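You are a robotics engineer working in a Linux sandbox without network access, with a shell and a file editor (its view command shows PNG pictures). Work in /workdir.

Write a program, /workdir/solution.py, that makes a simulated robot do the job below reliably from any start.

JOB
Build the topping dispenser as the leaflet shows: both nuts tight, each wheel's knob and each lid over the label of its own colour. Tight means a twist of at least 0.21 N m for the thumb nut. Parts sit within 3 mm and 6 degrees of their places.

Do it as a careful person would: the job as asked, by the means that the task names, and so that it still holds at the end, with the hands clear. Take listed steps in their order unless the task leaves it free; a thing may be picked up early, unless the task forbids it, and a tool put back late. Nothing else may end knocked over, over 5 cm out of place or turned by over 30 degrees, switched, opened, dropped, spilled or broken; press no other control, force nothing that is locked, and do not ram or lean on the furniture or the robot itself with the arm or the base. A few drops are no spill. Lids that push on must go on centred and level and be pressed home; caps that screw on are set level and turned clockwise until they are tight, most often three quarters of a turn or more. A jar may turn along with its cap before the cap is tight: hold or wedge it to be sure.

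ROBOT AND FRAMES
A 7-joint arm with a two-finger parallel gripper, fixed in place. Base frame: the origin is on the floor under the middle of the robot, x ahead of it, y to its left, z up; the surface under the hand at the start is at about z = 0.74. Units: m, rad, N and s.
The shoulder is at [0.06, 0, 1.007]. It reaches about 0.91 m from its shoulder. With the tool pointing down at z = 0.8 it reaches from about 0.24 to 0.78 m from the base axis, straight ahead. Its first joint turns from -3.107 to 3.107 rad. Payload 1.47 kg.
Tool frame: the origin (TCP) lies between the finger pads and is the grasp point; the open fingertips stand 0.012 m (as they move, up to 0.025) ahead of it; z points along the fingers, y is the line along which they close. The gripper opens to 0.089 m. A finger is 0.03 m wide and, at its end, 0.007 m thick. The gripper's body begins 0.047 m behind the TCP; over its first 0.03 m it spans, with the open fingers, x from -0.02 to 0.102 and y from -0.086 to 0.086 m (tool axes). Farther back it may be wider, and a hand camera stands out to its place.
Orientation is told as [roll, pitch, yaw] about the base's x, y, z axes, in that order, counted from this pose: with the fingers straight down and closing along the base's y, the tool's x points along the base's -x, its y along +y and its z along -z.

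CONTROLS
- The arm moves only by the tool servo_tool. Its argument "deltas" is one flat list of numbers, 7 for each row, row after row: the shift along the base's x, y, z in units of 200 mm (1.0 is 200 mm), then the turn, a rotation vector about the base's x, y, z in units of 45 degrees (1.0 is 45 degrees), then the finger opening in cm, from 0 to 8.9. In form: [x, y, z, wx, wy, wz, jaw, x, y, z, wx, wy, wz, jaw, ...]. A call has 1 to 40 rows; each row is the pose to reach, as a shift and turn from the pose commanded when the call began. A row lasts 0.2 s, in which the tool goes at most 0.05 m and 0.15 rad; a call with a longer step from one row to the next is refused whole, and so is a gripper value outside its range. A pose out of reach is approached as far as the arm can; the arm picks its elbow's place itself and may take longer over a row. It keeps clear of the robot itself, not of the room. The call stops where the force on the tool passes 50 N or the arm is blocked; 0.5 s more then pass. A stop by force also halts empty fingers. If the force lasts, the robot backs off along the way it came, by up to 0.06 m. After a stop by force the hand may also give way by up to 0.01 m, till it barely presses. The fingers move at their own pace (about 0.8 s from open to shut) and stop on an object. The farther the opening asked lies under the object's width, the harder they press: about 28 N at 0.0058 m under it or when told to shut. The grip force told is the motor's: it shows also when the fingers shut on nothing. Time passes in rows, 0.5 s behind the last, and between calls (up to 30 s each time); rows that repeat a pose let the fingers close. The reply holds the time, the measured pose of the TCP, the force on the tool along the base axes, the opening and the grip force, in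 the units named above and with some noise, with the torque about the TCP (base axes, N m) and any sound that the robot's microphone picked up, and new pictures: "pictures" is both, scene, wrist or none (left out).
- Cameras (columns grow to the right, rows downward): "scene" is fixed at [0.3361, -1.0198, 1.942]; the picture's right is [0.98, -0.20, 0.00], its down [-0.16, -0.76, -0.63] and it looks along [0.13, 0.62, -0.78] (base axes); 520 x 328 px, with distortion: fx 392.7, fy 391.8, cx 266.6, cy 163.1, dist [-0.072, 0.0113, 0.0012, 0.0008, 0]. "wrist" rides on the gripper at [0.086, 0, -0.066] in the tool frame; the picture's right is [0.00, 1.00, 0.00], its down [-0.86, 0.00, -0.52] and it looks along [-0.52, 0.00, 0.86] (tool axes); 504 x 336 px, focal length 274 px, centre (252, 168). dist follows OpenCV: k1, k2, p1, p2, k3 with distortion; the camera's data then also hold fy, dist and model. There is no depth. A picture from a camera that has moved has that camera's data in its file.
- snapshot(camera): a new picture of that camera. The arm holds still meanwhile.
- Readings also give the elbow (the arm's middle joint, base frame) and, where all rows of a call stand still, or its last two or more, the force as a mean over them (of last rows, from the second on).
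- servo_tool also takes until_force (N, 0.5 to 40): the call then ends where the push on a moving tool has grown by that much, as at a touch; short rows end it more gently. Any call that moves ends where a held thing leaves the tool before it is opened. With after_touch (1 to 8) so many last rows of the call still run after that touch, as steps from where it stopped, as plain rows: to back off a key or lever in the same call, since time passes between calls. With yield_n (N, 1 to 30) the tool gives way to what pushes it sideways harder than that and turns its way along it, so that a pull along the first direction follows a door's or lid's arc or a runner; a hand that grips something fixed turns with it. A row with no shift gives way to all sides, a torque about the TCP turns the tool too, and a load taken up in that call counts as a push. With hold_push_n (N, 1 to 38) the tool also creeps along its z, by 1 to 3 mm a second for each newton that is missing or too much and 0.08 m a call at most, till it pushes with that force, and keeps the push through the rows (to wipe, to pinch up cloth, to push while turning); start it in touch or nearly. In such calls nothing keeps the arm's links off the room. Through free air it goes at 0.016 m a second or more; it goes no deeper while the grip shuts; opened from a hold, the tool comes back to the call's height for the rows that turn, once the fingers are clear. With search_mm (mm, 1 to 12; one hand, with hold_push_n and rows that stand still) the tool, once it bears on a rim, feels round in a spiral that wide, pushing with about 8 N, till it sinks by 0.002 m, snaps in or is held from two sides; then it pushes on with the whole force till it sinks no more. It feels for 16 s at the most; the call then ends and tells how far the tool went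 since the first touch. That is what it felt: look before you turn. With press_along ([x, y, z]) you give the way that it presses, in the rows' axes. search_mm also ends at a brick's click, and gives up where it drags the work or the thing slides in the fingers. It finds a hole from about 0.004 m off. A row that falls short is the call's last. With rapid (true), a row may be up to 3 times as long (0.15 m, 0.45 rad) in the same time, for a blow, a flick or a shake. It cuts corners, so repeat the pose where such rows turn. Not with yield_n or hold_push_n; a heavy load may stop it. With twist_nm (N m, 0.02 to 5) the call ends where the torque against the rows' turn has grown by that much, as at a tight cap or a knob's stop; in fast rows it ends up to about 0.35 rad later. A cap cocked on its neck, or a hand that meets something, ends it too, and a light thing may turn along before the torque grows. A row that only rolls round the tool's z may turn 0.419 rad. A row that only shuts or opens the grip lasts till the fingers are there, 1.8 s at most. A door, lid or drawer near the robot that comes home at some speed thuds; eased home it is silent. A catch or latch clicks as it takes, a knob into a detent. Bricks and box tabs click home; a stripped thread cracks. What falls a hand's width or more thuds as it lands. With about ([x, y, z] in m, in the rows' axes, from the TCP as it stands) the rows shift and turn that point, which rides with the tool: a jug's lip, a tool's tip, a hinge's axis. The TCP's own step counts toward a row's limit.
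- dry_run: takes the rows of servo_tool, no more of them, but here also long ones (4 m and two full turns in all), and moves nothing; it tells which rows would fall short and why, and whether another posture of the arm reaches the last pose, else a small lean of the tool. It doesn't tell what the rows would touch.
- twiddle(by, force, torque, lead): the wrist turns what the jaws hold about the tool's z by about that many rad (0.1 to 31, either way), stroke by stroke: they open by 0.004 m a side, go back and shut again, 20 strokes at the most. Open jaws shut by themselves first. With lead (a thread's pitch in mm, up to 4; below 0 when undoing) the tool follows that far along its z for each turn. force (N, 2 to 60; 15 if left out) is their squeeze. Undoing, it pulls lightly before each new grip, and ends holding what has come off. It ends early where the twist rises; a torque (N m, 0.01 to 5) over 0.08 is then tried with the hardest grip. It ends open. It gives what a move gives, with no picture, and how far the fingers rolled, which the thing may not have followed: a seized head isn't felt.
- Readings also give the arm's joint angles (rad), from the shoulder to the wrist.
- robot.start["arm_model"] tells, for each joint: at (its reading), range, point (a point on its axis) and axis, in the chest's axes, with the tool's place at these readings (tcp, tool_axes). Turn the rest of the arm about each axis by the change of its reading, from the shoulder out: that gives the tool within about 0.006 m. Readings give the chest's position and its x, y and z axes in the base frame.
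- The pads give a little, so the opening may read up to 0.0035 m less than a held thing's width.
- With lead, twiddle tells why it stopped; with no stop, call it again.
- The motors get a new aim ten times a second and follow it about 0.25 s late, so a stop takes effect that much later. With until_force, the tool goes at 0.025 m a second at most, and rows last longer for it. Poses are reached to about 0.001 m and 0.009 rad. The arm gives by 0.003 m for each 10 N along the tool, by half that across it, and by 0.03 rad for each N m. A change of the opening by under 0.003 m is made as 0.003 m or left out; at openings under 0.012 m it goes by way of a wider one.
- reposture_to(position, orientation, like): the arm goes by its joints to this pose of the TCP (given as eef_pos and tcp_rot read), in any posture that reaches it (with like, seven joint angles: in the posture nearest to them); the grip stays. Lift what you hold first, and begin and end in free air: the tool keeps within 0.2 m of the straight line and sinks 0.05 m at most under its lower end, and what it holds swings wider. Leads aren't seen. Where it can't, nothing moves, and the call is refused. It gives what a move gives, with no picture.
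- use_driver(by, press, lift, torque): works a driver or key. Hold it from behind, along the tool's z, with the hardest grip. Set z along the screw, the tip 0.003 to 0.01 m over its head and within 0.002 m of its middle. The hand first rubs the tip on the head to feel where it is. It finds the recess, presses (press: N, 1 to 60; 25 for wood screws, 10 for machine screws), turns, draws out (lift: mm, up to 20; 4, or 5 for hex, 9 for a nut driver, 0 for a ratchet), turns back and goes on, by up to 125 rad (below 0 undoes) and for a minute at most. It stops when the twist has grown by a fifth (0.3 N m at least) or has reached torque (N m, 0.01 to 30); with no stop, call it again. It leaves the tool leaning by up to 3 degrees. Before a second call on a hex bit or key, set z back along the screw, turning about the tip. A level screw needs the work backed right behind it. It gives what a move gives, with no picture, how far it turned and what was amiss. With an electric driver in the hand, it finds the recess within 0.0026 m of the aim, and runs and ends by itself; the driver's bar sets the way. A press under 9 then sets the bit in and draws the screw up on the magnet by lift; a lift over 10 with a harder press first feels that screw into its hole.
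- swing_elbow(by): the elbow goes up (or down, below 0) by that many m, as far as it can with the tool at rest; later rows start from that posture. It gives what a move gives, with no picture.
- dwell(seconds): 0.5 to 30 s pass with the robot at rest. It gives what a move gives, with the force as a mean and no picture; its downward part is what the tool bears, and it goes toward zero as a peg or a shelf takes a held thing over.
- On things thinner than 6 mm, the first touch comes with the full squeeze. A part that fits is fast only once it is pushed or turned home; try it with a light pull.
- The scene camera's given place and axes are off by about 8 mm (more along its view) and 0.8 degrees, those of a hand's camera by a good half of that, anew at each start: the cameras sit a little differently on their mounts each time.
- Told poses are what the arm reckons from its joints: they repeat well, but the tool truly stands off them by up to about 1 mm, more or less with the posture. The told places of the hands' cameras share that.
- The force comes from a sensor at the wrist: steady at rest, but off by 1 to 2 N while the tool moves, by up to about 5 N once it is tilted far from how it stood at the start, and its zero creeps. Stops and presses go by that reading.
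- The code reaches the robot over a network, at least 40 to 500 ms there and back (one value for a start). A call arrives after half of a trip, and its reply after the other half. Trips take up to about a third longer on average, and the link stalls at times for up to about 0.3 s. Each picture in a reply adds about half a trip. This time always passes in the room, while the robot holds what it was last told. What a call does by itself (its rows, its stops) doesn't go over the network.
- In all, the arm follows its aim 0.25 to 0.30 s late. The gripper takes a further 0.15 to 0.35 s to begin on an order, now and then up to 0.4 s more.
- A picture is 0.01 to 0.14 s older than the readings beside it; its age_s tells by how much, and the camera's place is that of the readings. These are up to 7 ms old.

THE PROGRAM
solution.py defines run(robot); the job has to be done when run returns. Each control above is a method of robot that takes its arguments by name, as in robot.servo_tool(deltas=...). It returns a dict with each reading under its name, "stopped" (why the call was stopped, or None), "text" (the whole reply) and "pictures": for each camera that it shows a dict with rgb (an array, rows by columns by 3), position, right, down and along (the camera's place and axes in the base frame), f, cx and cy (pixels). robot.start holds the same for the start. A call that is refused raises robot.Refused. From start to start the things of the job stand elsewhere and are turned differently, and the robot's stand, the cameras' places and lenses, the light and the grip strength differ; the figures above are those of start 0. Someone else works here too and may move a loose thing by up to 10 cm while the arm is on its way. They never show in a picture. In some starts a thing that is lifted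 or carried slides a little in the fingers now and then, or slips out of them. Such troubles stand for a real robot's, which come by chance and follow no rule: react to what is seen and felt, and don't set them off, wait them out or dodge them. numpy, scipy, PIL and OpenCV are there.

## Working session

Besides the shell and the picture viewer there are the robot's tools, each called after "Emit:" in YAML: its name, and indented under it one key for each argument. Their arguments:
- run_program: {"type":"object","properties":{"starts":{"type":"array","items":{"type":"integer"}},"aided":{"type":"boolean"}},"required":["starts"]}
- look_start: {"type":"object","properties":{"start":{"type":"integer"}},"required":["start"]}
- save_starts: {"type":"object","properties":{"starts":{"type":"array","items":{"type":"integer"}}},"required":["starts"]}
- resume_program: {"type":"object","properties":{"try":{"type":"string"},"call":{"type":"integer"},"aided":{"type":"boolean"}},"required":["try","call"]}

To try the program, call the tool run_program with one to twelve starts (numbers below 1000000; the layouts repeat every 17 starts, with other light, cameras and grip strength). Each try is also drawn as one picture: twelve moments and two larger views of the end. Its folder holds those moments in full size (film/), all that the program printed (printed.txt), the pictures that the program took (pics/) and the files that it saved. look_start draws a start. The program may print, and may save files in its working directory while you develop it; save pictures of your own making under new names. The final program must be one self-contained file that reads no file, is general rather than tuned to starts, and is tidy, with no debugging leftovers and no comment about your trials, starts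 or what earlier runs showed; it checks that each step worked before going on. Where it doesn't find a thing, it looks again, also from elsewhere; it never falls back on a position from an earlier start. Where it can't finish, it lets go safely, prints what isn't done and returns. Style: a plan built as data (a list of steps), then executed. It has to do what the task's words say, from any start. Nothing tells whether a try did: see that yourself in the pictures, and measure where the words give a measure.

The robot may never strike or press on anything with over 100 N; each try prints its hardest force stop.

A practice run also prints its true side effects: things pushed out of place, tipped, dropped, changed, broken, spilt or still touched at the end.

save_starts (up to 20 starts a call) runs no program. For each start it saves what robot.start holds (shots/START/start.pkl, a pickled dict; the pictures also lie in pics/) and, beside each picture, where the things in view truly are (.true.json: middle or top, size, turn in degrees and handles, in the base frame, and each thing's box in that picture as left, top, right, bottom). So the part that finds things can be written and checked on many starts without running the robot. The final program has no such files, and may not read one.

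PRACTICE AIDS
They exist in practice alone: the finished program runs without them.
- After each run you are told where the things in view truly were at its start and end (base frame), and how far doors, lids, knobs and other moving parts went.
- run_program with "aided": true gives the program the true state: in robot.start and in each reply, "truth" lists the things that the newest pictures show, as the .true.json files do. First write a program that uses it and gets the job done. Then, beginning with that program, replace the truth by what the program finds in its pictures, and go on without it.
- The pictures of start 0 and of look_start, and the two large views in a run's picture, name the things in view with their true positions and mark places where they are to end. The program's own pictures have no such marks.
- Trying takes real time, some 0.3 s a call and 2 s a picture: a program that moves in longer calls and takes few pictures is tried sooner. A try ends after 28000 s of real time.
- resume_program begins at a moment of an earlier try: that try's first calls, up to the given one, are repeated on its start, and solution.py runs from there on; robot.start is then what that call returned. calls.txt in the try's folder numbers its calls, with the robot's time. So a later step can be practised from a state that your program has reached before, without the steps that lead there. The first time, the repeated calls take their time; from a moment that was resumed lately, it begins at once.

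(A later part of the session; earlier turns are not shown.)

```bash
cd /workdir && wc -l src/*.py && cat src/70_job.py
```

```text
   110 src/10_geom.py
   115 src/20_shape.py
   133 src/25_parts.py
   146 src/27_kinds.py
   182 src/30_view.py
   104 src/35_chart.py
   202 src/40_arm.py
   294 src/50_scene.py
   378 src/60_planner.py
   427 src/70_job.py
    52 src/80_plan.py
  2143 total
# ---------------------------------------------------------------- the job

NUT_TORQUE, NUT_PITCH = 0.3, 1.25
ON_THE_TABLE = (0, 8 * MM, 16 * MM)
SWEEPS = (0.58, 0.42)
MOST_SLIDE = (0.02, 15 * DEG)


class Job:
    def __init__(self, robot, seats):
        self.arm, self.scene = Arm(robot), Scene()
        self.planner = Planner(self.arm, self.scene, seats)
        self.held, self.grasp, self.in_hand, self.origin = None, None, None, None
        self.focus, self.seat, self.rest_sites = None, None, []

    # ---- moving and looking

    @property
    def load(self):
        """The points of the held part in the tool's frame."""
        return carry(self.in_hand, self.held.kind.shape.filling)

    def go(self, goal):
        """Moves the hand to the goal. It feels its way where a part that sags in the fingers could meet the dispenser."""
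        def clear(pose):
            sagged = (Thing(self.held.kind, shifted(pose @ self.in_hand, -by * UP)) for by in (0.02, 0.04, 0.06))
            return all(thing.gap(self.scene.built()) > 8 * MM for thing in sagged)

        cramped = self.planner.elbow_room(backed_off(goal[None], -HOVER), self.scene.things)[0] < ELBOW_ROOM
        if not self.held and (cramped or self.arm.wound_up()):
            self.straighten_up(goal)
        route = self.planner.carrying_route(goal, self.held, self.load) if self.held else self.planner.route(goal)
        free = list(itertools.takewhile(clear, route)) if self.held else route
        self.arm.move(free)
        self.arm.move(route[len(free):], until_force=5)

    def back_off(self, by=HOVER):
        self.arm.move_to(backed_off(self.arm.aim, by))

    def straighten_up(self, toward=None):
        """Raises the hand above everything and brings the arm into its usual posture, ready for the pose that is to follow."""
        bearing, radius, _, spin, *_ = self.arm.polar(self.arm.pose) if toward is None else self.arm.ends(toward, toward)[1]
        height = self.scene.table + 0.37
        above = shifted(self.arm.aim, (height - self.arm.pose[2, 3]) * UP)
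        if self.arm.follow(self.arm.line(self.arm.aim, above, 0.04)) and self.arm.pose[2, 3] < height - 0.08:
            self.arm.call("swing_elbow", by=0.3)
            self.arm.move_to(above)
        radius, spin = np.clip(radius, 0.4, 0.55), np.clip(spin, -140 * DEG, 140 * DEG)
        for part in (1, 0.6, 0):
            with suppress(Trouble):
                return self.arm.unwind(self.arm.pose_at(part * bearing, radius, height, spin))

    def overlook(self, bearing, way, radius):
        """A picture from high up, looking round the shoulder one way or the other."""
        pose = self.arm.pose_at(bearing, radius, self.scene.table + 0.31, way * 90 * DEG, 0, -4 * DEG)
        self.go(pose @ frame(rotation=turn(12 * DEG * LEFT)))
        if self.arm.jaw < Arm.OPEN:
            self.arm.set_jaw(Arm.OPEN)
        return self.arm.look()

    def look_at(self, point, distance, angles):
        """Pictures with the point in their middle. Each has the hand's spin, and a nod toward looking straight down."""
        views = []
        for spin, nod in angles[::self.ways()[0]]:
            rotation = self.arm.pose_at(heading(point - self.arm.shoulder), 0, 0, spin * DEG)[:3, :3] @ turn(nod * DEG * LEFT)
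            pose = frame(point - rotation @ carry(self.arm.eye.mount, distance * unit(UP - 0.15 * LEFT)), rotation)
            self.go(self.planner.lifted(pose))
            views.append(self.arm.look())
        return views

    def ways(self):
        """The two ways in which the camera can be turned, the nearer one first."""
        return (1, -1) if self.arm.reply["joint angles"][6] > 0 else (-1, 1)

    def sweep(self, radius):
        middle = heading(self.scene.stand.middle - self.arm.shoulder)
        return [self.overlook(middle + way * angle * DEG, way, radius + 0.03 * way)
                for way in self.ways() for angle in range(-66, 50, 22)]

    def look_round(self, point):
        bearing, radius = self.arm.polar(frame(point, FINGERS_DOWN))[:2]
        radius = np.clip(radius, 0.38, 0.59)
        return [self.overlook(bearing + way * back / radius, way, radius + out)
                for way in self.ways() for back, out in ((-0.26, 0), (-0.16, 0.06), (-0.08, -0.06), (0.03, 0))]

    def glance(self, hover, kind):
        """A second picture from beside the pose; it takes in the near end of a long part."""
        inward = np.sign(hover[:3, 1] @ (self.arm.shoulder - hover[:3, 3]))
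        self.go(self.planner.lifted(hover @ frame((max(kind.shape.filling[:, 0].max() - 0.07, 0), 0.05 * inward, -0.03))))
        return self.arm.look()

    # ---- finding things

    def find_stand(self):
        for way, angle in itertools.product(self.ways(), (-15, -40, 10, -65, 35, -90, 60)):
            self.scene.things = []
            view = self.overlook(way * angle * DEG, way, 0.5)
            for stand in self.scene.sightings(self.scene.chart_of([view], view.pose[:3, 3], 0.8), STAND)[:1]:
                stand.mounted, self.scene.stand, self.scene.things = True, stand, [stand]
                angles = (150, 20), (80, 0), (10, 20), (-40, -10), (-90, 25), (-150, 0)
                views = self.look_at(stand.middle, 0.27, angles)
                if self.scene.calibrate(views, stand.pose, 4) > 0.7 and self.scene.calibrate(views, self.felt(stand), 0) > 0.7:
                    return
        raise Trouble("the stand is not to be seen")

    def felt(self, stand):
        """The stand's pose at the height that a light touch on its pocket's floor tells."""
        self.arm.jaw = 0.02
        floor = carry(stand.pose, (0, MIDLINE * MM, BASE_HEIGHT * MM + fingertip(self.arm.jaw)))
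        tool = self.arm.pose_at(*self.arm.polar(frame(floor, FINGERS_DOWN))[:3], 0)
        self.go(backed_off(tool, 0.02))
        higher = self.arm.feel_to(backed_off(tool, -8 * MM), 3, backed_off(tool, 9 * MM), 0.7 * MM) - 8 * MM
        touched = self.arm.reply["stopped"] and abs(higher) < 5 * MM
        self.back_off()
        return shifted(stand.pose, higher * UP) if touched else stand.pose

    def find_parts(self):
        views = []
        for radius in SWEEPS:
            views += self.sweep(radius)
            self.scene.take_stock(views)
            if not self.scene.missing():
                break
        self.comb(views)
        self.rest_sites = [bridge.middle for bridge in self.scene.loose(BRIDGE)]

    def find_rest(self):
        """Notes the rest that the bridge plate lay on, so that the hand can keep clear of it."""
        for site in self.rest_sites:
            views = self.look_at(site, 0.3, ((110, 10), (0, 10), (-110, 10)))
            self.scene.things += self.scene.sightings(self.scene.chart_of(views, site, 0.25), REST)[:1]

    def search(self, point):
        """Looks again, first round the point and then everywhere, till all parts are accounted for."""
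        views = self.look_round(point)
        self.scene.review(views)
        self.hunt(views, point, 0.2, ON_THE_TABLE)
        along = np.clip(carry(inverse(self.scene.stand.pose), point)[0], -0.12, 0.12)
        self.hunt_on_dispenser(views, along)
        for radius in SWEEPS:
            if self.scene.missing():
                views += self.sweep(radius)
                self.scene.review(views)
                self.comb(views)

    def comb(self, views):
        """Searches all of the table and the dispenser for the parts that are missing."""
        middle = heading(self.scene.stand.middle - self.arm.shoulder)
        for angle, radius in itertools.product((0, 28, -28, 56, -56), (0.36, 0.72)):
            self.hunt(views, self.arm.pose_at(middle + angle * DEG, radius, 0, 0)[:3, 3], 0.19, ON_THE_TABLE)
        for along in (-0.12, 0, 0.12):
            self.hunt_on_dispenser(views, along)

    def hunt_on_dispenser(self, views, along):
        top = max(thing.points[:, 2].max() for thing in self.scene.built()) - self.scene.table
        self.hunt(views, carry(self.scene.stand.pose, (along, 0, 0)), 0.07, np.arange(24 * MM, top + 8 * MM, 8 * MM))

    def hunt(self, views, centre, reach, rises):
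        for kind in self.scene.missing():
            seated = [Thing(kind, self.seat.releases(self.scene.stand)[0])] if self.seat and self.seat.kind is kind else []
            for _ in self.scene.lacking(kind):
                if not self.examine(seated + self.scene.rummage(kind, views, centre, reach, rises), views):
                    break

    def examine(self, guesses, views):
        """Looks closely at the likeliest guesses. Returns whether one of them is a missing part."""
        rated = [thing for merit, thing in self.scene.weigh(guesses, views) if merit > FAIR_FIT]
        for _ in range(2):
            if not rated:
                break
            kind, middle, height = rated[0].kind, rated[0].middle, rated[0].points[:, 2].min() - self.scene.table
            here = [thing for thing in rated if length(thing.middle - middle) < 0.04]
            rated = [thing for thing in rated if thing not in here]
            close = self.look_at(middle, 0.28 if kind.long else 0.2, ((150, 10), (60, 0), (-20, 20), (-110, 0)))
            rises = np.add(ON_THE_TABLE, max(height - 8 * MM, 0))
            here = here[:8] + self.scene.rummage(kind, close, middle, 0.03, rises)
            for merit, thing in self.scene.weigh(here, views + close)[:1]:
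                self.scene.settle(thing, views + close)
                if merit > GOOD_FIT - 0.05 and thing.station in self.scene.lacking(kind):
                    self.scene.things.append(thing)
                    return True
        return False

    # ---- taking and moving parts

    def surround(self, thing, tool, opening):
        """Brings the open fingers to this pose in the thing's frame, after a last look at the thing."""
        kind, self.focus = thing.kind, thing.middle
        self.arm.jaw, hover = opening, backed_off(thing.pose @ tool)
        views = [self.glance(hover, kind)] if kind in (TRAY, GRATE) else []
        self.go(hover)
        doubt = spread(2, 1, 1, 2) if kind is BRIDGE else spread(2, 0, 0, 3 * (kind is not NUT or tilt(thing.pose) > 30 * DEG))
        pose, share = self.scene.fit(thing, views + [self.arm.look()], doubt, reaches=(5, 3, 2, 2))
        if share < FAIR_FIT - 0.2 * self.planner.whim:
            raise self.lose(thing, "is not where it was")
        thing.pose, tool = pose, pose @ tool
        short = self.arm.feel_to(tool, 6, backed_off(tool, HOVER - 5 * MM))
        if short > (2.5 if self.arm.reply["stopped"] else 5) * MM:
            self.planner.balked.append(tool)
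            raise self.lose(thing, "could not be reached: the hand met something")

    def lose(self, thing, reason):
        """Forgets where the thing is, so that it will be looked for."""
        self.scene.things, self.focus = self.scene.without(thing), thing.middle
        return Trouble(f"the {thing.kind.name} {reason}")

    def pick(self, thing, grasp):
        self.surround(thing, grasp.tool, grasp.width + PLAY)
        self.arm.set_jaw(grasp.width - 10 * MM)
        if abs(self.arm.opening - grasp.width + MM) > 3.5 * MM:
            raise self.lose(thing, "was not between the fingers")
        self.held, self.grasp, self.in_hand, self.origin = thing, grasp, inverse(grasp.tool), thing.pose
        if thing.gap(self.scene.built()) > 3 * MM:
            self.back_off(LIFT)
        elif self.arm.feel_to(backed_off(self.arm.aim, LIFT), 12) > 5 * MM:
            self.let_go()
            raise self.lose(thing, "is stuck")

    def let_go(self):
        self.held.pose, self.held = self.arm.pose @ self.in_hand, None
        self.arm.set_jaw(self.grasp.width + PLAY)

    def check_grip(self, view):
        """Measures how far the part has slid down or swivelled between the pads. Returns whether it was seen there."""
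        thing, camera, tip = self.held, inverse(view.pose) @ view.tool, fingertip(self.grasp.width)
        if not self.arm.squeezing:
            raise Trouble(f"the {thing.kind.name} slipped out of the fingers")
        pivot = (tip + max(self.load[:, 2].min(), tip - 25 * MM)) / 2 * UP
        lengthwise = 0.02 if thing.kind in (TRAY, GRATE) and self.grasp.upright else 2

        def fit(down, swivel, reaches=(8, 6, 4, 3, 2, 2)):
            return fit_edges([(view, thing.kind.shape, ())], lambda x: [camera @ nudged(self.in_hand, x, pivot)],
                             np.r_[lengthwise * MM, MM, 3 * MM, DEG, max(abs(swivel) - 20, 4) * DEG, DEG], reaches,
                             np.r_[-down * MM * view.tool[2, :3], 0, swivel * DEG, 0])

        step, share = fit(0, 0, (4, 3, 3, 2, 2))
        swivels = range(-72, 73, 8) if thing.kind is WHEEL else range(-24, 25, 8) if share < 0.6 else (0,)
        farther = max(itertools.starmap(fit, itertools.product((0, 4, 8), swivels)), key=lambda result: result[1])
        if farther[1] > share + 0.06:
            step, share = farther
        if share >= POOR_FIT:
            self.in_hand = nudged(self.in_hand, step, pivot)
        thing.pose = view.tool @ self.in_hand
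        return share >= POOR_FIT

    def put_down(self, places):
        """Carries the held part to one of the places and lets it go. If it may end askew, it has to be looked for afterwards."""
        place = self.planner.handiest(places, inverse(self.in_hand), self.scene.without(self.held))
        thing, planned = self.held, place @ inverse(self.in_hand)
        self.go(backed_off(planned, LIFT))
        seen = self.check_grip(self.arm.look())
        self.focus, tool = carry(place, thing.kind.shape.middle), shifted(place @ inverse(self.in_hand), -1.5 * MM * UP)
        if not near(tool, planned, *MOST_SLIDE):
            raise Trouble(f"the {thing.kind.name} has slid too far in the fingers")
        if self.arm.feel_to(tool, 3, backed_off(tool, LIFT - 5 * MM)) > 12 * MM and seen:
            self.scene.bare &= ~self.scene.covered([Thing(thing.kind, place)], 0.02)
            raise Trouble(f"something is in the way where the {thing.kind.name} was to be put down")
        self.let_go()
        if seen and tilt(place) < DEG:
            thing.pose = flat(*thing.pose[:2, 3], place[2, 3], heading(thing.pose[:, 0]))
        else:
            self.scene.things.remove(thing)
        self.back_off()

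    def drag(self, shift):
        """Draws a part over the table under the fingertips. It has to be looked for afterwards."""
        thing, way = shift.thing, difference(shift.thing.pose, shift.places[0])[0]
        self.surround(thing, inverse(thing.pose) @ shift.tool, NARROW)
        self.scene.things.remove(thing)
        self.focus = thing.middle + way
        self.arm.feel_to(shifted(self.arm.aim, -0.03 * UP), 2.5, step=2 * MM)
        self.arm.press(5, self.arm.line(self.arm.aim, shifted(self.arm.aim, way), 5 * MM))
        self.back_off()

    def rearrange(self, shift):
        if shift.grasp:
            self.pick(shift.thing, shift.grasp)
            self.put_down(shift.places)
        else:
            self.drag(shift)
        if self.scene.missing():
            self.search(self.focus)

    def fetch(self, seat):
        """Takes a part for the seat in hand, in a grasp that it can be mounted with."""
        for _ in range(7):
            choices, onward = [thing for thing in self.scene.loose() if seat.takes(thing)], self.planner.seating_costs(seat)
            if not choices:
                raise Trouble(f"no {seat.kind.name} for this place is to be seen")
            thing = min(choices, key=lambda each: (each.gap(self.scene.built()) > 3 * MM, not self.planner.gets_cut_off(each),
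                                                   self.planner.best_grasp(each, onward)[0], self.planner.best_grasp(each)[0]))
            cost, grasp = self.planner.best_grasp(thing, onward)
            if np.isfinite(cost):
                return self.pick(thing, grasp)
            self.rearrange(self.planner.remedy(thing))
        raise Trouble(f"there is no way to take the {seat.kind.name}")

    def bring_forward(self):
        """Parks those parts elsewhere that the growing dispenser would cut off from the hand."""
        for _ in range(6):
            thing = next(filter(self.planner.gets_cut_off, self.scene.loose()), None)
            if thing:
                self.rearrange(self.planner.remedy(thing))

    # ---- mounting

    def insert(self, seat):
        """Brings the held part over its seat, aims anew and lowers it. Returns how far above its place it stopped."""
        kind, others = seat.kind, self.scene.without(self.held)
        tools = seat.releases(self.scene.stand) @ inverse(self.in_hand)
        turning = np.abs(self.arm.links(tools).spin - self.arm.reply["joint angles"][6])
        which = np.argmin(self.planner.strain(tools, self.grasp.width, others) + 0.02 * turning)
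        self.go(shifted(tools[which], (kind.entry + 25) * MM * UP))
        self.focus, view = tools[which, :3, 3], self.arm.look()
        seen = self.check_grip(view)
        self.scene.follow_dispenser([view])
        tool = seat.releases(self.scene.stand)[which] @ inverse(self.in_hand)
        room = self.planner.room(tool[None], self.grasp.width + PLAY, others)[0]
        if not (seen and near(tool, tools[which], *MOST_SLIDE) and room > -MM):
            raise Trouble(f"the {kind.name} has slid too far in the fingers")
        self.arm.move_to(shifted(tool, (kind.entry + 6) * MM * UP), until_force=6)
        high = self.arm.feel_to(shifted(tool, -4 * MM * UP), 4) - 4 * MM
        if kind.push and high > 1.8 * MM:
            self.arm.press(kind.push, search_mm=3.0)
        if kind in (HOPPER, LID):
            self.arm.press(kind.push)
            if 1.5 * MM < self.arm.pose[2, 3] - tool[2, 3] < (kind.entry - 2) * MM:
                self.arm.press(35)
        return self.arm.pose[2, 3] - tool[2, 3]

    def set_in(self, seat):
        """Fetches a part, puts it in the seat and opens the fingers."""
        self.seat = seat
        self.fetch(seat)
        thing = self.held
        for _ in range(3):
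            if self.insert(seat) < 0.5 * seat.kind.entry * MM:
                self.let_go()
                return thing
            self.back_off(0.035)
        raise Trouble(f"the {seat.kind.name} does not go in")

    def confirm(self, seat, thing):
        """Draws the hand back and measures whether the part sits in its place. A wheel is free to roll there."""
        self.back_off()
        thing.pose[2, 3] = seat.pose(self.scene.stand)[2, 3]
        views = [self.arm.look(), self.glance(self.arm.aim, thing.kind)]
        self.scene.follow_dispenser(views)
        tries = [nudged(frame(), np.r_[0, 0, rise * MM, 0, roll * DEG, 0], thing.kind.shape.middle)
                 for rise in (0, 4) for roll in (range(-24, 25, 12) if thing.kind is WHEEL else (0,))]
        thing.pose, share = self.scene.fit(thing, views, spread(2, 3, 2, 2), tries, (5, 4, 3, 2, 2))
        if share < POOR_FIT or not seat.holds(thing, self.scene.stand):
            raise self.lose(thing, "does not sit in its place")
        thing.mounted, self.scene.filled[seat], self.seat, self.planner.balked = True, thing, None, []

    def mount(self, seat):
        self.confirm(seat, self.set_in(seat))

    def screw_on(self, seat):
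        """Sets a nut on its stud, runs it down and tightens it. One that is on the stud already is first eased off."""
        foot = seat.pose(self.scene.stand)[:3, 3]
        nut = next((nut for nut in self.scene.loose(NUT) if length(nut.pose[:3, 3] - foot - 4 * MM * UP) < 7 * MM), None)
        if nut:
            grasp = self.planner.best_grasp(nut, self.planner.seating_costs(seat, self.scene.without(nut)))[1]
            self.surround(nut, grasp.tool, grasp.width + PLAY)
            self.twiddle(-3.0, 2 * NUT_TORQUE)
        else:
            nut = self.set_in(seat)
        height = np.clip(nut.pose[2, 3] - foot[2], 0, NUT.drop * MM)
        for _ in range(5):
            tool = flat(*foot[:2], foot[2] + height) @ NUT.grasps[0].tool
            self.arm.move_to(frame(tool[:3, 3], turn(heading(-self.arm.aim[:, 0]) * UP) @ FINGERS_DOWN))
            stopped = self.twiddle(20.0, NUT_TORQUE)
            if "torque" in stopped:
                return self.confirm(seat, nut)
            if "nothing" in stopped:
                break
            height = max(height - self.arm.reply["fingers rolled"] / (2 * np.pi) * NUT_PITCH * MM, 0)
        raise self.lose(nut, "does not get tight")

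    def twiddle(self, angle, torque):
        stopped = self.arm.call("twiddle", by=angle, force=15.0, torque=torque, lead=float(np.copysign(NUT_PITCH, angle)))
        return stopped or ""

    def inspect(self):
        """Measures once more that every part which can be seen sits in its place."""
        views = self.look_round(self.scene.stand.middle)
        self.scene.follow_dispenser(views)
        for seat, thing in self.scene.filled.items():
            pose, share = self.scene.fit(thing, views, spread(1, 1, 1, 1))
            if share > GOOD_FIT and not seat.holds(Thing(thing.kind, pose), self.scene.stand) or self.scene.gone(thing, views):
                print(f"Not sure that {seat} is still in its place.")

    # ---- when something goes wrong

    def empty_hand(self):
        if self.held:
            self.held.pose = self.arm.pose @ self.in_hand
        if self.held and self.arm.squeezing:
            self.back_off(0.03)
            self.check_grip(self.arm.look())
            self.put_down(self.planner.refuge(self.held, inverse(self.in_hand), self.grasp.width, self.origin))
            return
        if self.held:
            self.lose(self.held, "fell")
            self.held = None
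        elif self.arm.squeezing:
            self.arm.set_jaw(self.arm.opening + PLAY)
        if self.arm.pose[2, 3] < self.scene.table + 0.3:
            self.back_off()

    def recover(self):
        """Empties the hand and finds out anew where things are."""
        self.empty_hand()
        self.straighten_up()
        if self.focus is not None:
            self.search(self.focus)

    def withdraw(self):
        """Leaves the hand empty, open and well clear of everything."""
        self.empty_hand()
        self.straighten_up()
        self.arm.jaw = Arm.OPEN
        bearing, _, z, spin, *_ = self.arm.polar(self.arm.aim)
        self.go(self.arm.pose_at(bearing, 0.35, z, spin))
```

```bash
cd /workdir && cat src/50_scene.py src/80_plan.py
```

```text
# ---------------------------------------------------------------- what is where

GOOD_FIT, FAIR_FIT, POOR_FIT = 0.5, 0.38, 0.27
PLAY, NARROW = 9 * MM, 16 * MM
HOVER, LIFT = 0.07, 0.045
REST_OVERHANG, BRINK = 0.035, 0.07


@dataclass(eq=False)
class Thing:
    """station: where along the stand the label of its colour is, if it has a colour."""
    kind: Kind
    pose: np.ndarray
    station: int = None
    mounted: bool = False

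    @property
    def middle(self):
        return carry(self.pose, self.kind.shape.middle)

    @property
    def points(self):
        return carry(self.pose, self.kind.shape.filling)

    def distance(self, points):
        """How far the points are from the thing; below zero inside it."""
        boxes = np.array(self.kind.shape.boxes)
        beyond = np.abs(carry(inverse(self.pose), points)[..., None, :] - boxes[:, 0]) - boxes[:, 1]
        return (np.linalg.norm(np.maximum(beyond, 0), axis=-1) + np.minimum(beyond.max(-1), 0)).min(-1)

    def gap(self, others):
        return min((other.distance(self.points).min() for other in others), default=1.0)

    def doubles(self, other):
        """Whether the two look alike and lie so close that they must be one and the same."""
        offset = np.abs(carry(inverse(other.pose), self.middle) - other.kind.shape.middle)
        if all(thing.kind.long and not thing.mounted for thing in (self, other)):
            return (offset < (0.15, 0.04, 0.012)).all() and abs(self.pose[:, 0] @ other.pose[:, 0]) > 0.95
        return other.kind is self.kind and length(offset) < 0.02


def outlines(things):
    return [(thing.kind.shape, thing.pose) for thing in things]


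def backed_off(tool, by=HOVER):
    """The pose, or each of the poses, drawn back and up without a move toward either finger."""
    way, side, backed = UP - tool[..., :3, 2], tool[..., :3, 1], np.array(tool)
    backed[..., :3, 3] += by * unit(way - side * side[..., 2:])
    return backed


class Scene:
    """The things on the table, found and followed in pictures."""

    def __init__(self):
        self.things, self.filled, self.table, self.stand = [], {}, 0.74, None
        self.grey, self.wood, self.labels = None, None, {}
        self.chart, self.area, self.bare = None, None, None

    def loose(self, kind=None):
        return [thing for thing in self.things if thing.kind in PARTS and kind in (None, thing.kind) and not thing.mounted]

    def built(self):
        return [thing for thing in self.things if thing.mounted]

    def without(self, *things):
        return [thing for thing in self.things if thing not in things]

    def in_front_of(self, thing, ignore=()):
        """The outlines of whatever is near enough to hide some of the thing."""
        return outlines(other for other in self.without(thing, *ignore) if thing.gap([other]) < 0.1)

    @staticmethod
    def best_views(thing, views, count=5):
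        """The views that show the thing most fully, steeply and closely."""
        sights = np.array([view.pose[:3, 3] - thing.middle for view in views])
        worth = np.sqrt([view.sees(thing.points).mean() for view in views]) * sights[:, 2] / (sights ** 2).sum(1)
        return [views[i] for i in np.argsort(-worth)[:count] if worth[i] > 0.3 * worth.max()]

    def fit(self, thing, views, doubt, tries=(frame(),), reaches=(4, 3, 2, 2), ignore=(), count=5):
        """The best pose for the thing near where it is held to be, and how well that fits (0..1)."""
        views, others = self.best_views(thing, views, count), self.in_front_of(thing, ignore)
        return max((refine(thing.kind.shape, thing.pose @ start, views, others, doubt, reaches) for start in tries),
                   key=lambda result: result[1])

    def sightings(self, chart, kind, ignore=(), least=GOOD_FIT):
        """Things of this kind that the chart shows, apart from the known ones, the surest first."""
        tries = [frame()]
        if kind is GRATE:
            tries = [flat(x=x * MM) for x in (0, -5.5, 5.5, -11, 11)]
        elif kind in (CHUTE, HOPPER, LID):
            tries.append(flat(yaw=90 * DEG))
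        doubt = spread(4, 5, 6, 4) if kind is BRIDGE else spread(3, 0, 0, 5)
        rated, known = [], self.without(*ignore)
        for lying in kind.laid:
            for score, pose in chart.matches(kind.shape, lying, kind.symmetry, kind.count + 6):
                thing = Thing(kind, pose)
                if thing.gap(known) > -4 * MM and not any(map(thing.doubles, known)):
                    thing.pose, share = self.fit(thing, chart.views, doubt, tries, (5, 4, 3, 2, 2), ignore)
                    share -= 0 if kind is STAND else self.off_colour(thing, chart.views)
                    rated.append((score + share, share, thing))
        found = []
        for _, share, thing in sorted(rated, key=lambda entry: -entry[0]):
            if share > least and thing.gap(found) > -4 * MM:
                thing.station = self.station_of(thing, chart.views)
                found.append(thing)
        return found

    def rummage(self, kind, views, centre, reach, rises):
        """Guesses at a stray part near the centre, lying any way at one of these heights over the table."""
        reach += np.linalg.norm(kind.shape.filling - kind.shape.middle, axis=1).max()
        chart = Chart(views, centre - reach, centre + reach, self.table, self.things)
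        matches = [match for attitude in kind.fallen for match in chart.matches(kind.shape, kind.lying(attitude), 1, 3, rises)]
        guesses = []
        for _, pose in sorted(matches, key=lambda match: -match[0])[:300]:
            thing = Thing(kind, pose)
            rivals = sum(length(thing.middle - guess.middle) < 0.04 for guess in guesses)
            if len(guesses) < 50 and rivals < 30 and self.overlap(thing) < 10 * MM:
                guesses.append(thing)
        return guesses

    def weigh(self, guesses, views):
        """Fits the guesses to the views. Returns pairs of merit and thing, the best first."""
        rated = []
        for guess in guesses:
            pose, share = self.fit(guess, views, spread(4, 5, 12, 8), reaches=(7, 5, 4, 3, 2, 2), count=7)
            thing = Thing(guess.kind, pose)
            if self.overlap(thing) < 7 * MM:
                rated.append((share - self.oddness(thing) - self.off_colour(thing, views), thing))
        return sorted(rated, key=lambda pair: -pair[0])

    def oddness(self, thing):
        """How much speaks against a pose: the thing sinks into something or rests on nothing."""
        sunk = max(self.overlap(thing) - 2 * MM, 0) * (thing.kind is not WHEEL)
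        return 40 * sunk + 0.04 * (min(thing.points[:, 2].min() - self.table, thing.gap(self.things)) > 3 * MM)

    def settle(self, thing, views):
        """Sets a thing that all but stands on the table exactly so, and reads its colour."""
        lean = abs(np.arcsin(thing.pose[2, 1])) if thing.kind is WHEEL else tilt(thing.pose)
        level = flat(*thing.middle[:2], self.table, heading(thing.pose[:, 1]) - 90 * DEG) @ thing.kind.lying(np.eye(3))
        standing = Thing(thing.kind, level)
        if lean < (1.5 if thing.kind.long else 6) * DEG and abs(standing.middle[2] - thing.middle[2]) < 2.5 * MM:
            thing.pose = self.fit(standing, views, spread(2, 0, 0, 3))[0]
        thing.station = self.station_of(thing, views)

    def overlap(self, thing):
        """How deep the thing would lie in the table, the stand or another thing; hollow things take in others."""
        def depth(inner, outer):
            hollow = outer.kind in (NUT, CHUTE, WHEEL, HOPPER) or outer.kind is TRAY and outer.mounted
            return 1.0 if inner.doubles(outer) else -inner.gap([outer]) - hollow * (4 if inner.kind is BRIDGE else 20) * MM

        x, y, z = carry(inverse(self.stand.pose), thing.points).T
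        ground = BASE_HEIGHT * MM * ((np.abs(x) < 0.16) & (np.abs(y) < 0.05))
        return max((ground - z).max(), *(max(depth(thing, other), depth(other, thing)) for other in self.things))

    def tint(self, thing, patch, views):
        """Which way and how far a patch's colour leaves grey; glare weakens it but does not turn it."""
        points = carry(thing.pose, thing.kind.shape.tones[patch])
        colours = np.vstack([self.grey, *(view.colours(points) + 1 for view in self.best_views(thing, views, 8))]) / self.grey
        return (colours / colours.mean(1, keepdims=True) - 1).mean(0)

    def station_of(self, thing, views):
        if "colour" not in thing.kind.shape.tones:
            return None
        tint = self.tint(thing, "colour", views)
        return max(STATIONS, key=lambda x: tint @ unit(self.labels[x]))

    def off_colour(self, thing, views):
        """How much the colours speak against the thing: tinted where it should be grey, pale, or light at its dark end."""
        tones = thing.kind.shape.tones
        if "grey" in tones:
            return np.clip(2 * (length(self.tint(thing, "grey", views)) - (0.11 if thing.kind is NUT else 0.18)), 0, 0.3)
        if "colour" in tones:
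            label = self.labels[self.station_of(thing, views)]
            return np.clip(0.5 - self.tint(thing, "colour", views) @ label / (label @ label), 0, 0.3)
        if "dark" in tones:
            dark, clear = (np.vstack([view.colours(carry(thing.pose, tones[patch])) for view in views])
                           for patch in ("dark", "clear"))
            return 0.2 * (dark.sum() * len(clear) > 0.85 * clear.sum() * len(dark))
        return 0.0

    def calibrate(self, views, rough, upward):
        """Finds the stand's pose and the camera's true place together, and reads the labels. Returns how well that fits.

        The rough pose may be back to front, and off in height by about so many mm.
        """
        def fit(start):
            def place(x):
                return [inverse(view.told @ frame(x[6:9], turn(x[9:]))) @ nudged(start, x[:6], start[:3, 3]) for view in views]

            x, share = fit_edges([(view, STAND.shape, ()) for view in views], place,
                                 np.r_[spread(10, upward, 0, 3), spread(6, 6, 0.6, 0.6)], (14, 10, 7, 5, 3, 2, 2, 1.5))
            return share, nudged(start, x[:6], start[:3, 3]), frame(x[6:9], turn(x[9:]))

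        best, self.stand.pose, views[0].eye.error = max(fit(rough), fit(rough @ flat(yaw=np.pi)), key=lambda result: result[0])
        self.table = self.stand.pose[2, 3]
        around = [(x * MM, y * MM, 0) for x in range(-200, 201, 20) for y in (-80, 85, 110, 135)]
        self.grey, self.wood = (np.median(np.vstack([view.colours(carry(self.stand.pose, points)) for view in views]), 0)
                                for points in (STAND.shape.tones["grey"], around))
        self.labels = {x: self.tint(self.stand, x, views) for x in STATIONS}
        return best

    def chart_of(self, views, centre, reach):
        """A chart of as much of the square round the centre as the views look down on."""
        below = np.array([view.on_level(view.centre[None], self.table)[0] for view in views])
        return Chart(views, np.maximum(centre - reach, below.min(0) - 0.36), np.minimum(centre + reach, below.max(0) + 0.36),
                     self.table)

    def find_leaflet(self, views):
        """Looks behind the stand for a leaning sheet with a white border."""
        def whiteness(patch):
            points = LEAFLET.shape.tones[patch] @ poses[:, :3, :3].transpose(0, 2, 1) + poses[:, None, :3, 3]
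            white, shown = sum(np.array([view.sample(view.open_sight * (view.rgb[..., 2] > least), points).sum(1)
                                         for least in (min(1.6 * self.wood[2], 220), -1)]) for view in views)
            return white / (shown + 10)

        grid = itertools.product(np.arange(-0.3, 0.3, 0.02), np.arange(0.1, 0.45, 0.01), np.arange(-30, 31, 3) * DEG)
        poses = self.stand.pose @ np.array([flat(x, y, 0, yaw) for x, y, yaw in grid]) @ LEAFLET.laid[0]
        pose, share = max((refine(LEAFLET.shape, poses[i], views, (), spread(15, 2, 1, 2), (12, 8, 4, 2))
                           for i in np.argsort(whiteness("beside") - whiteness("paper"))[:6]), key=lambda result: result[1])
        if share > FAIR_FIT:
            self.things.append(Thing(LEAFLET, pose))

    def take_stock(self, views):
        """Lists all the things that the views show round the stand, and notes where the table is bare."""
        self.chart = self.chart_of(views, self.stand.middle, 0.8)
        self.things = [self.stand]
        self.find_leaflet(views)
        for kind in PARTS:
            for thing in self.sightings(self.chart, kind):
                if thing.station in self.lacking(kind):
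                    self.things.append(thing)
        self.chart.layers.clear()
        points = np.vstack([thing.points for thing in self.things if thing.kind is not LEAFLET])
        self.area = self.chart.hull(points)
        self.bare = self.chart.bare(self.wood) | self.covered(self.loose(), 6 * MM)
        self.bare &= self.area & ~self.covered(self.loose(BRIDGE), REST_OVERHANG)

    def covered(self, things, margin=0.0):
        cells = np.zeros(self.chart.size[::-1], bool)
        for thing in things:
            cells |= self.chart.hull(thing.points)
        return ndimage.distance_transform_edt(~cells) * Chart.CELL <= margin

    def hazards(self, things):
        """A map of how bad it would be for a part to fall there. The table may end where the area in use does."""
        hazards = np.where(self.bare, 1.0, 2.0) + 0.3 * ndimage.distance_transform_edt(~self.area)
        hazards += 6 * np.maximum(1 - ndimage.distance_transform_edt(self.area) * Chart.CELL / BRINK, 0)
        behind = carry(self.stand.pose, list(itertools.product((-0.17, 0.17), (0, 0.25), (0,))))
        hazards[self.chart.hull(behind)] += 3
        for thing in things:
            harm = 4 if thing is self.stand else 10 if thing.mounted else min(1 + 40 * np.ptp(thing.points[:, 2]), 10)
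            hazards = np.maximum(hazards, harm * self.covered([thing], 0.015))
        return hazards

    def lacking(self, kind):
        """The stations of the parts of this kind that are not accounted for; None for each one without a colour."""
        known = [thing.station for thing in self.things if thing.kind is kind]
        return [x for x in STATIONS if x not in known] if "colour" in kind.shape.tones else [None] * (kind.count - len(known))

    def missing(self):
        return [kind for kind in PARTS if self.lacking(kind)]

    def gone(self, thing, views):
        """Whether the views show the thing's place well, and the thing is not there."""
        others = self.in_front_of(thing)
        shown = sum(view.sees(thing.points, others).mean() * view.steepness(thing.middle) for view in views)
        return shown > 1.2 and self.fit(thing, views, spread(1, 1, 1, 1))[1] < FAIR_FIT

    def move_dispenser(self, change):
        for thing in self.built():
            thing.pose = change @ thing.pose

    def follow_dispenser(self, views):
        """Corrects the place of the stand and of all that is mounted on it. Returns how well they fit the views."""
        pairs, pivot = list(itertools.product(views, self.built())), views[0].tool[:3, 3]
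        step, share = fit_edges([(view, thing.kind.shape, self.in_front_of(thing)) for view, thing in pairs],
                                lambda x: [inverse(view.pose) @ nudged(thing.pose, x, pivot) for view, thing in pairs],
                                spread(1, 0, 0, 0.1))
        if share < POOR_FIT:
            raise Trouble("the stand is not where it was")
        self.move_dispenser(nudged(frame(), step, pivot))
        return share

    def review(self, views):
        """Finds the stand again if it has been moved, and forgets the loose things that are no longer in their places."""
        if self.gone(self.stand, views):
            chart = self.chart_of(views, self.stand.middle, 0.35)
            for stand in self.sightings(chart, STAND, self.things, FAIR_FIT)[:1]:
                self.move_dispenser(stand.pose @ inverse(self.stand.pose))
        self.things = self.without(*(thing for thing in self.loose() if self.gone(thing, views)))


# ---------------------------------------------------------------- the plan, in the leaflet's order

BASE_SEATS = [Seat(TRAY, 0, BASE_HEIGHT), Seat(GRATE, 0, 17.5)]
BRIDGE_SEATS = [Seat(BRIDGE, 0, 100)]
UPPER_SEATS = [
    *(Seat(NUT, x, 108) for x in POSTS),
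    *(Seat(CHUTE, x, 86) for x in STATIONS),
    *(Seat(WHEEL, x, 114.6, y=MIDLINE - 9) for x in STATIONS),
    *(Seat(HOPPER, x, 138) for x in STATIONS),
    *(Seat(LID, x, 229) for x in STATIONS),
]


def mounting(seats):
    return [(f"mount {seat}", Job.screw_on if seat.kind is NUT else Job.mount, seat) for seat in seats]


PLAN = [
    ("raise the arm", Job.straighten_up),
    ("find the stand and read its labels", Job.find_stand),
    ("find the parts", Job.find_parts),
    *mounting(BASE_SEATS),
    ("bring forward the parts behind the stand", Job.bring_forward),
    *mounting(BRIDGE_SEATS),
    ("find the bridge plate's empty rest", Job.find_rest),
    *mounting(UPPER_SEATS),
    ("inspect the dispenser", Job.inspect),
]
ATTEMPTS = 8


def carry_out(job, title, action, *arguments):
    """Does one step, recovering and trying again where it goes wrong. Returns whether it got done."""
    for attempt in range(ATTEMPTS):
        job.planner.whim = min(0.15 * attempt, 0.5)
        try:
            if attempt and action is not Job.withdraw:
                job.recover()
            action(job, *arguments)
            return True
        except Trouble as trouble:
            print(f"{title}: {trouble}")
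        except Exception as error:
            print(f"{title}: unforeseen {error!r}")
    return False


def run(robot):
    job = Job(robot, BASE_SEATS + BRIDGE_SEATS + UPPER_SEATS)
    left = list(itertools.dropwhile(lambda step: carry_out(job, *step), PLAN))
    carry_out(job, "withdraw the hand", Job.withdraw)
    print(f"Not done: {'; '.join(title for title, *_ in left)}." if left else "The dispenser is built.")
```

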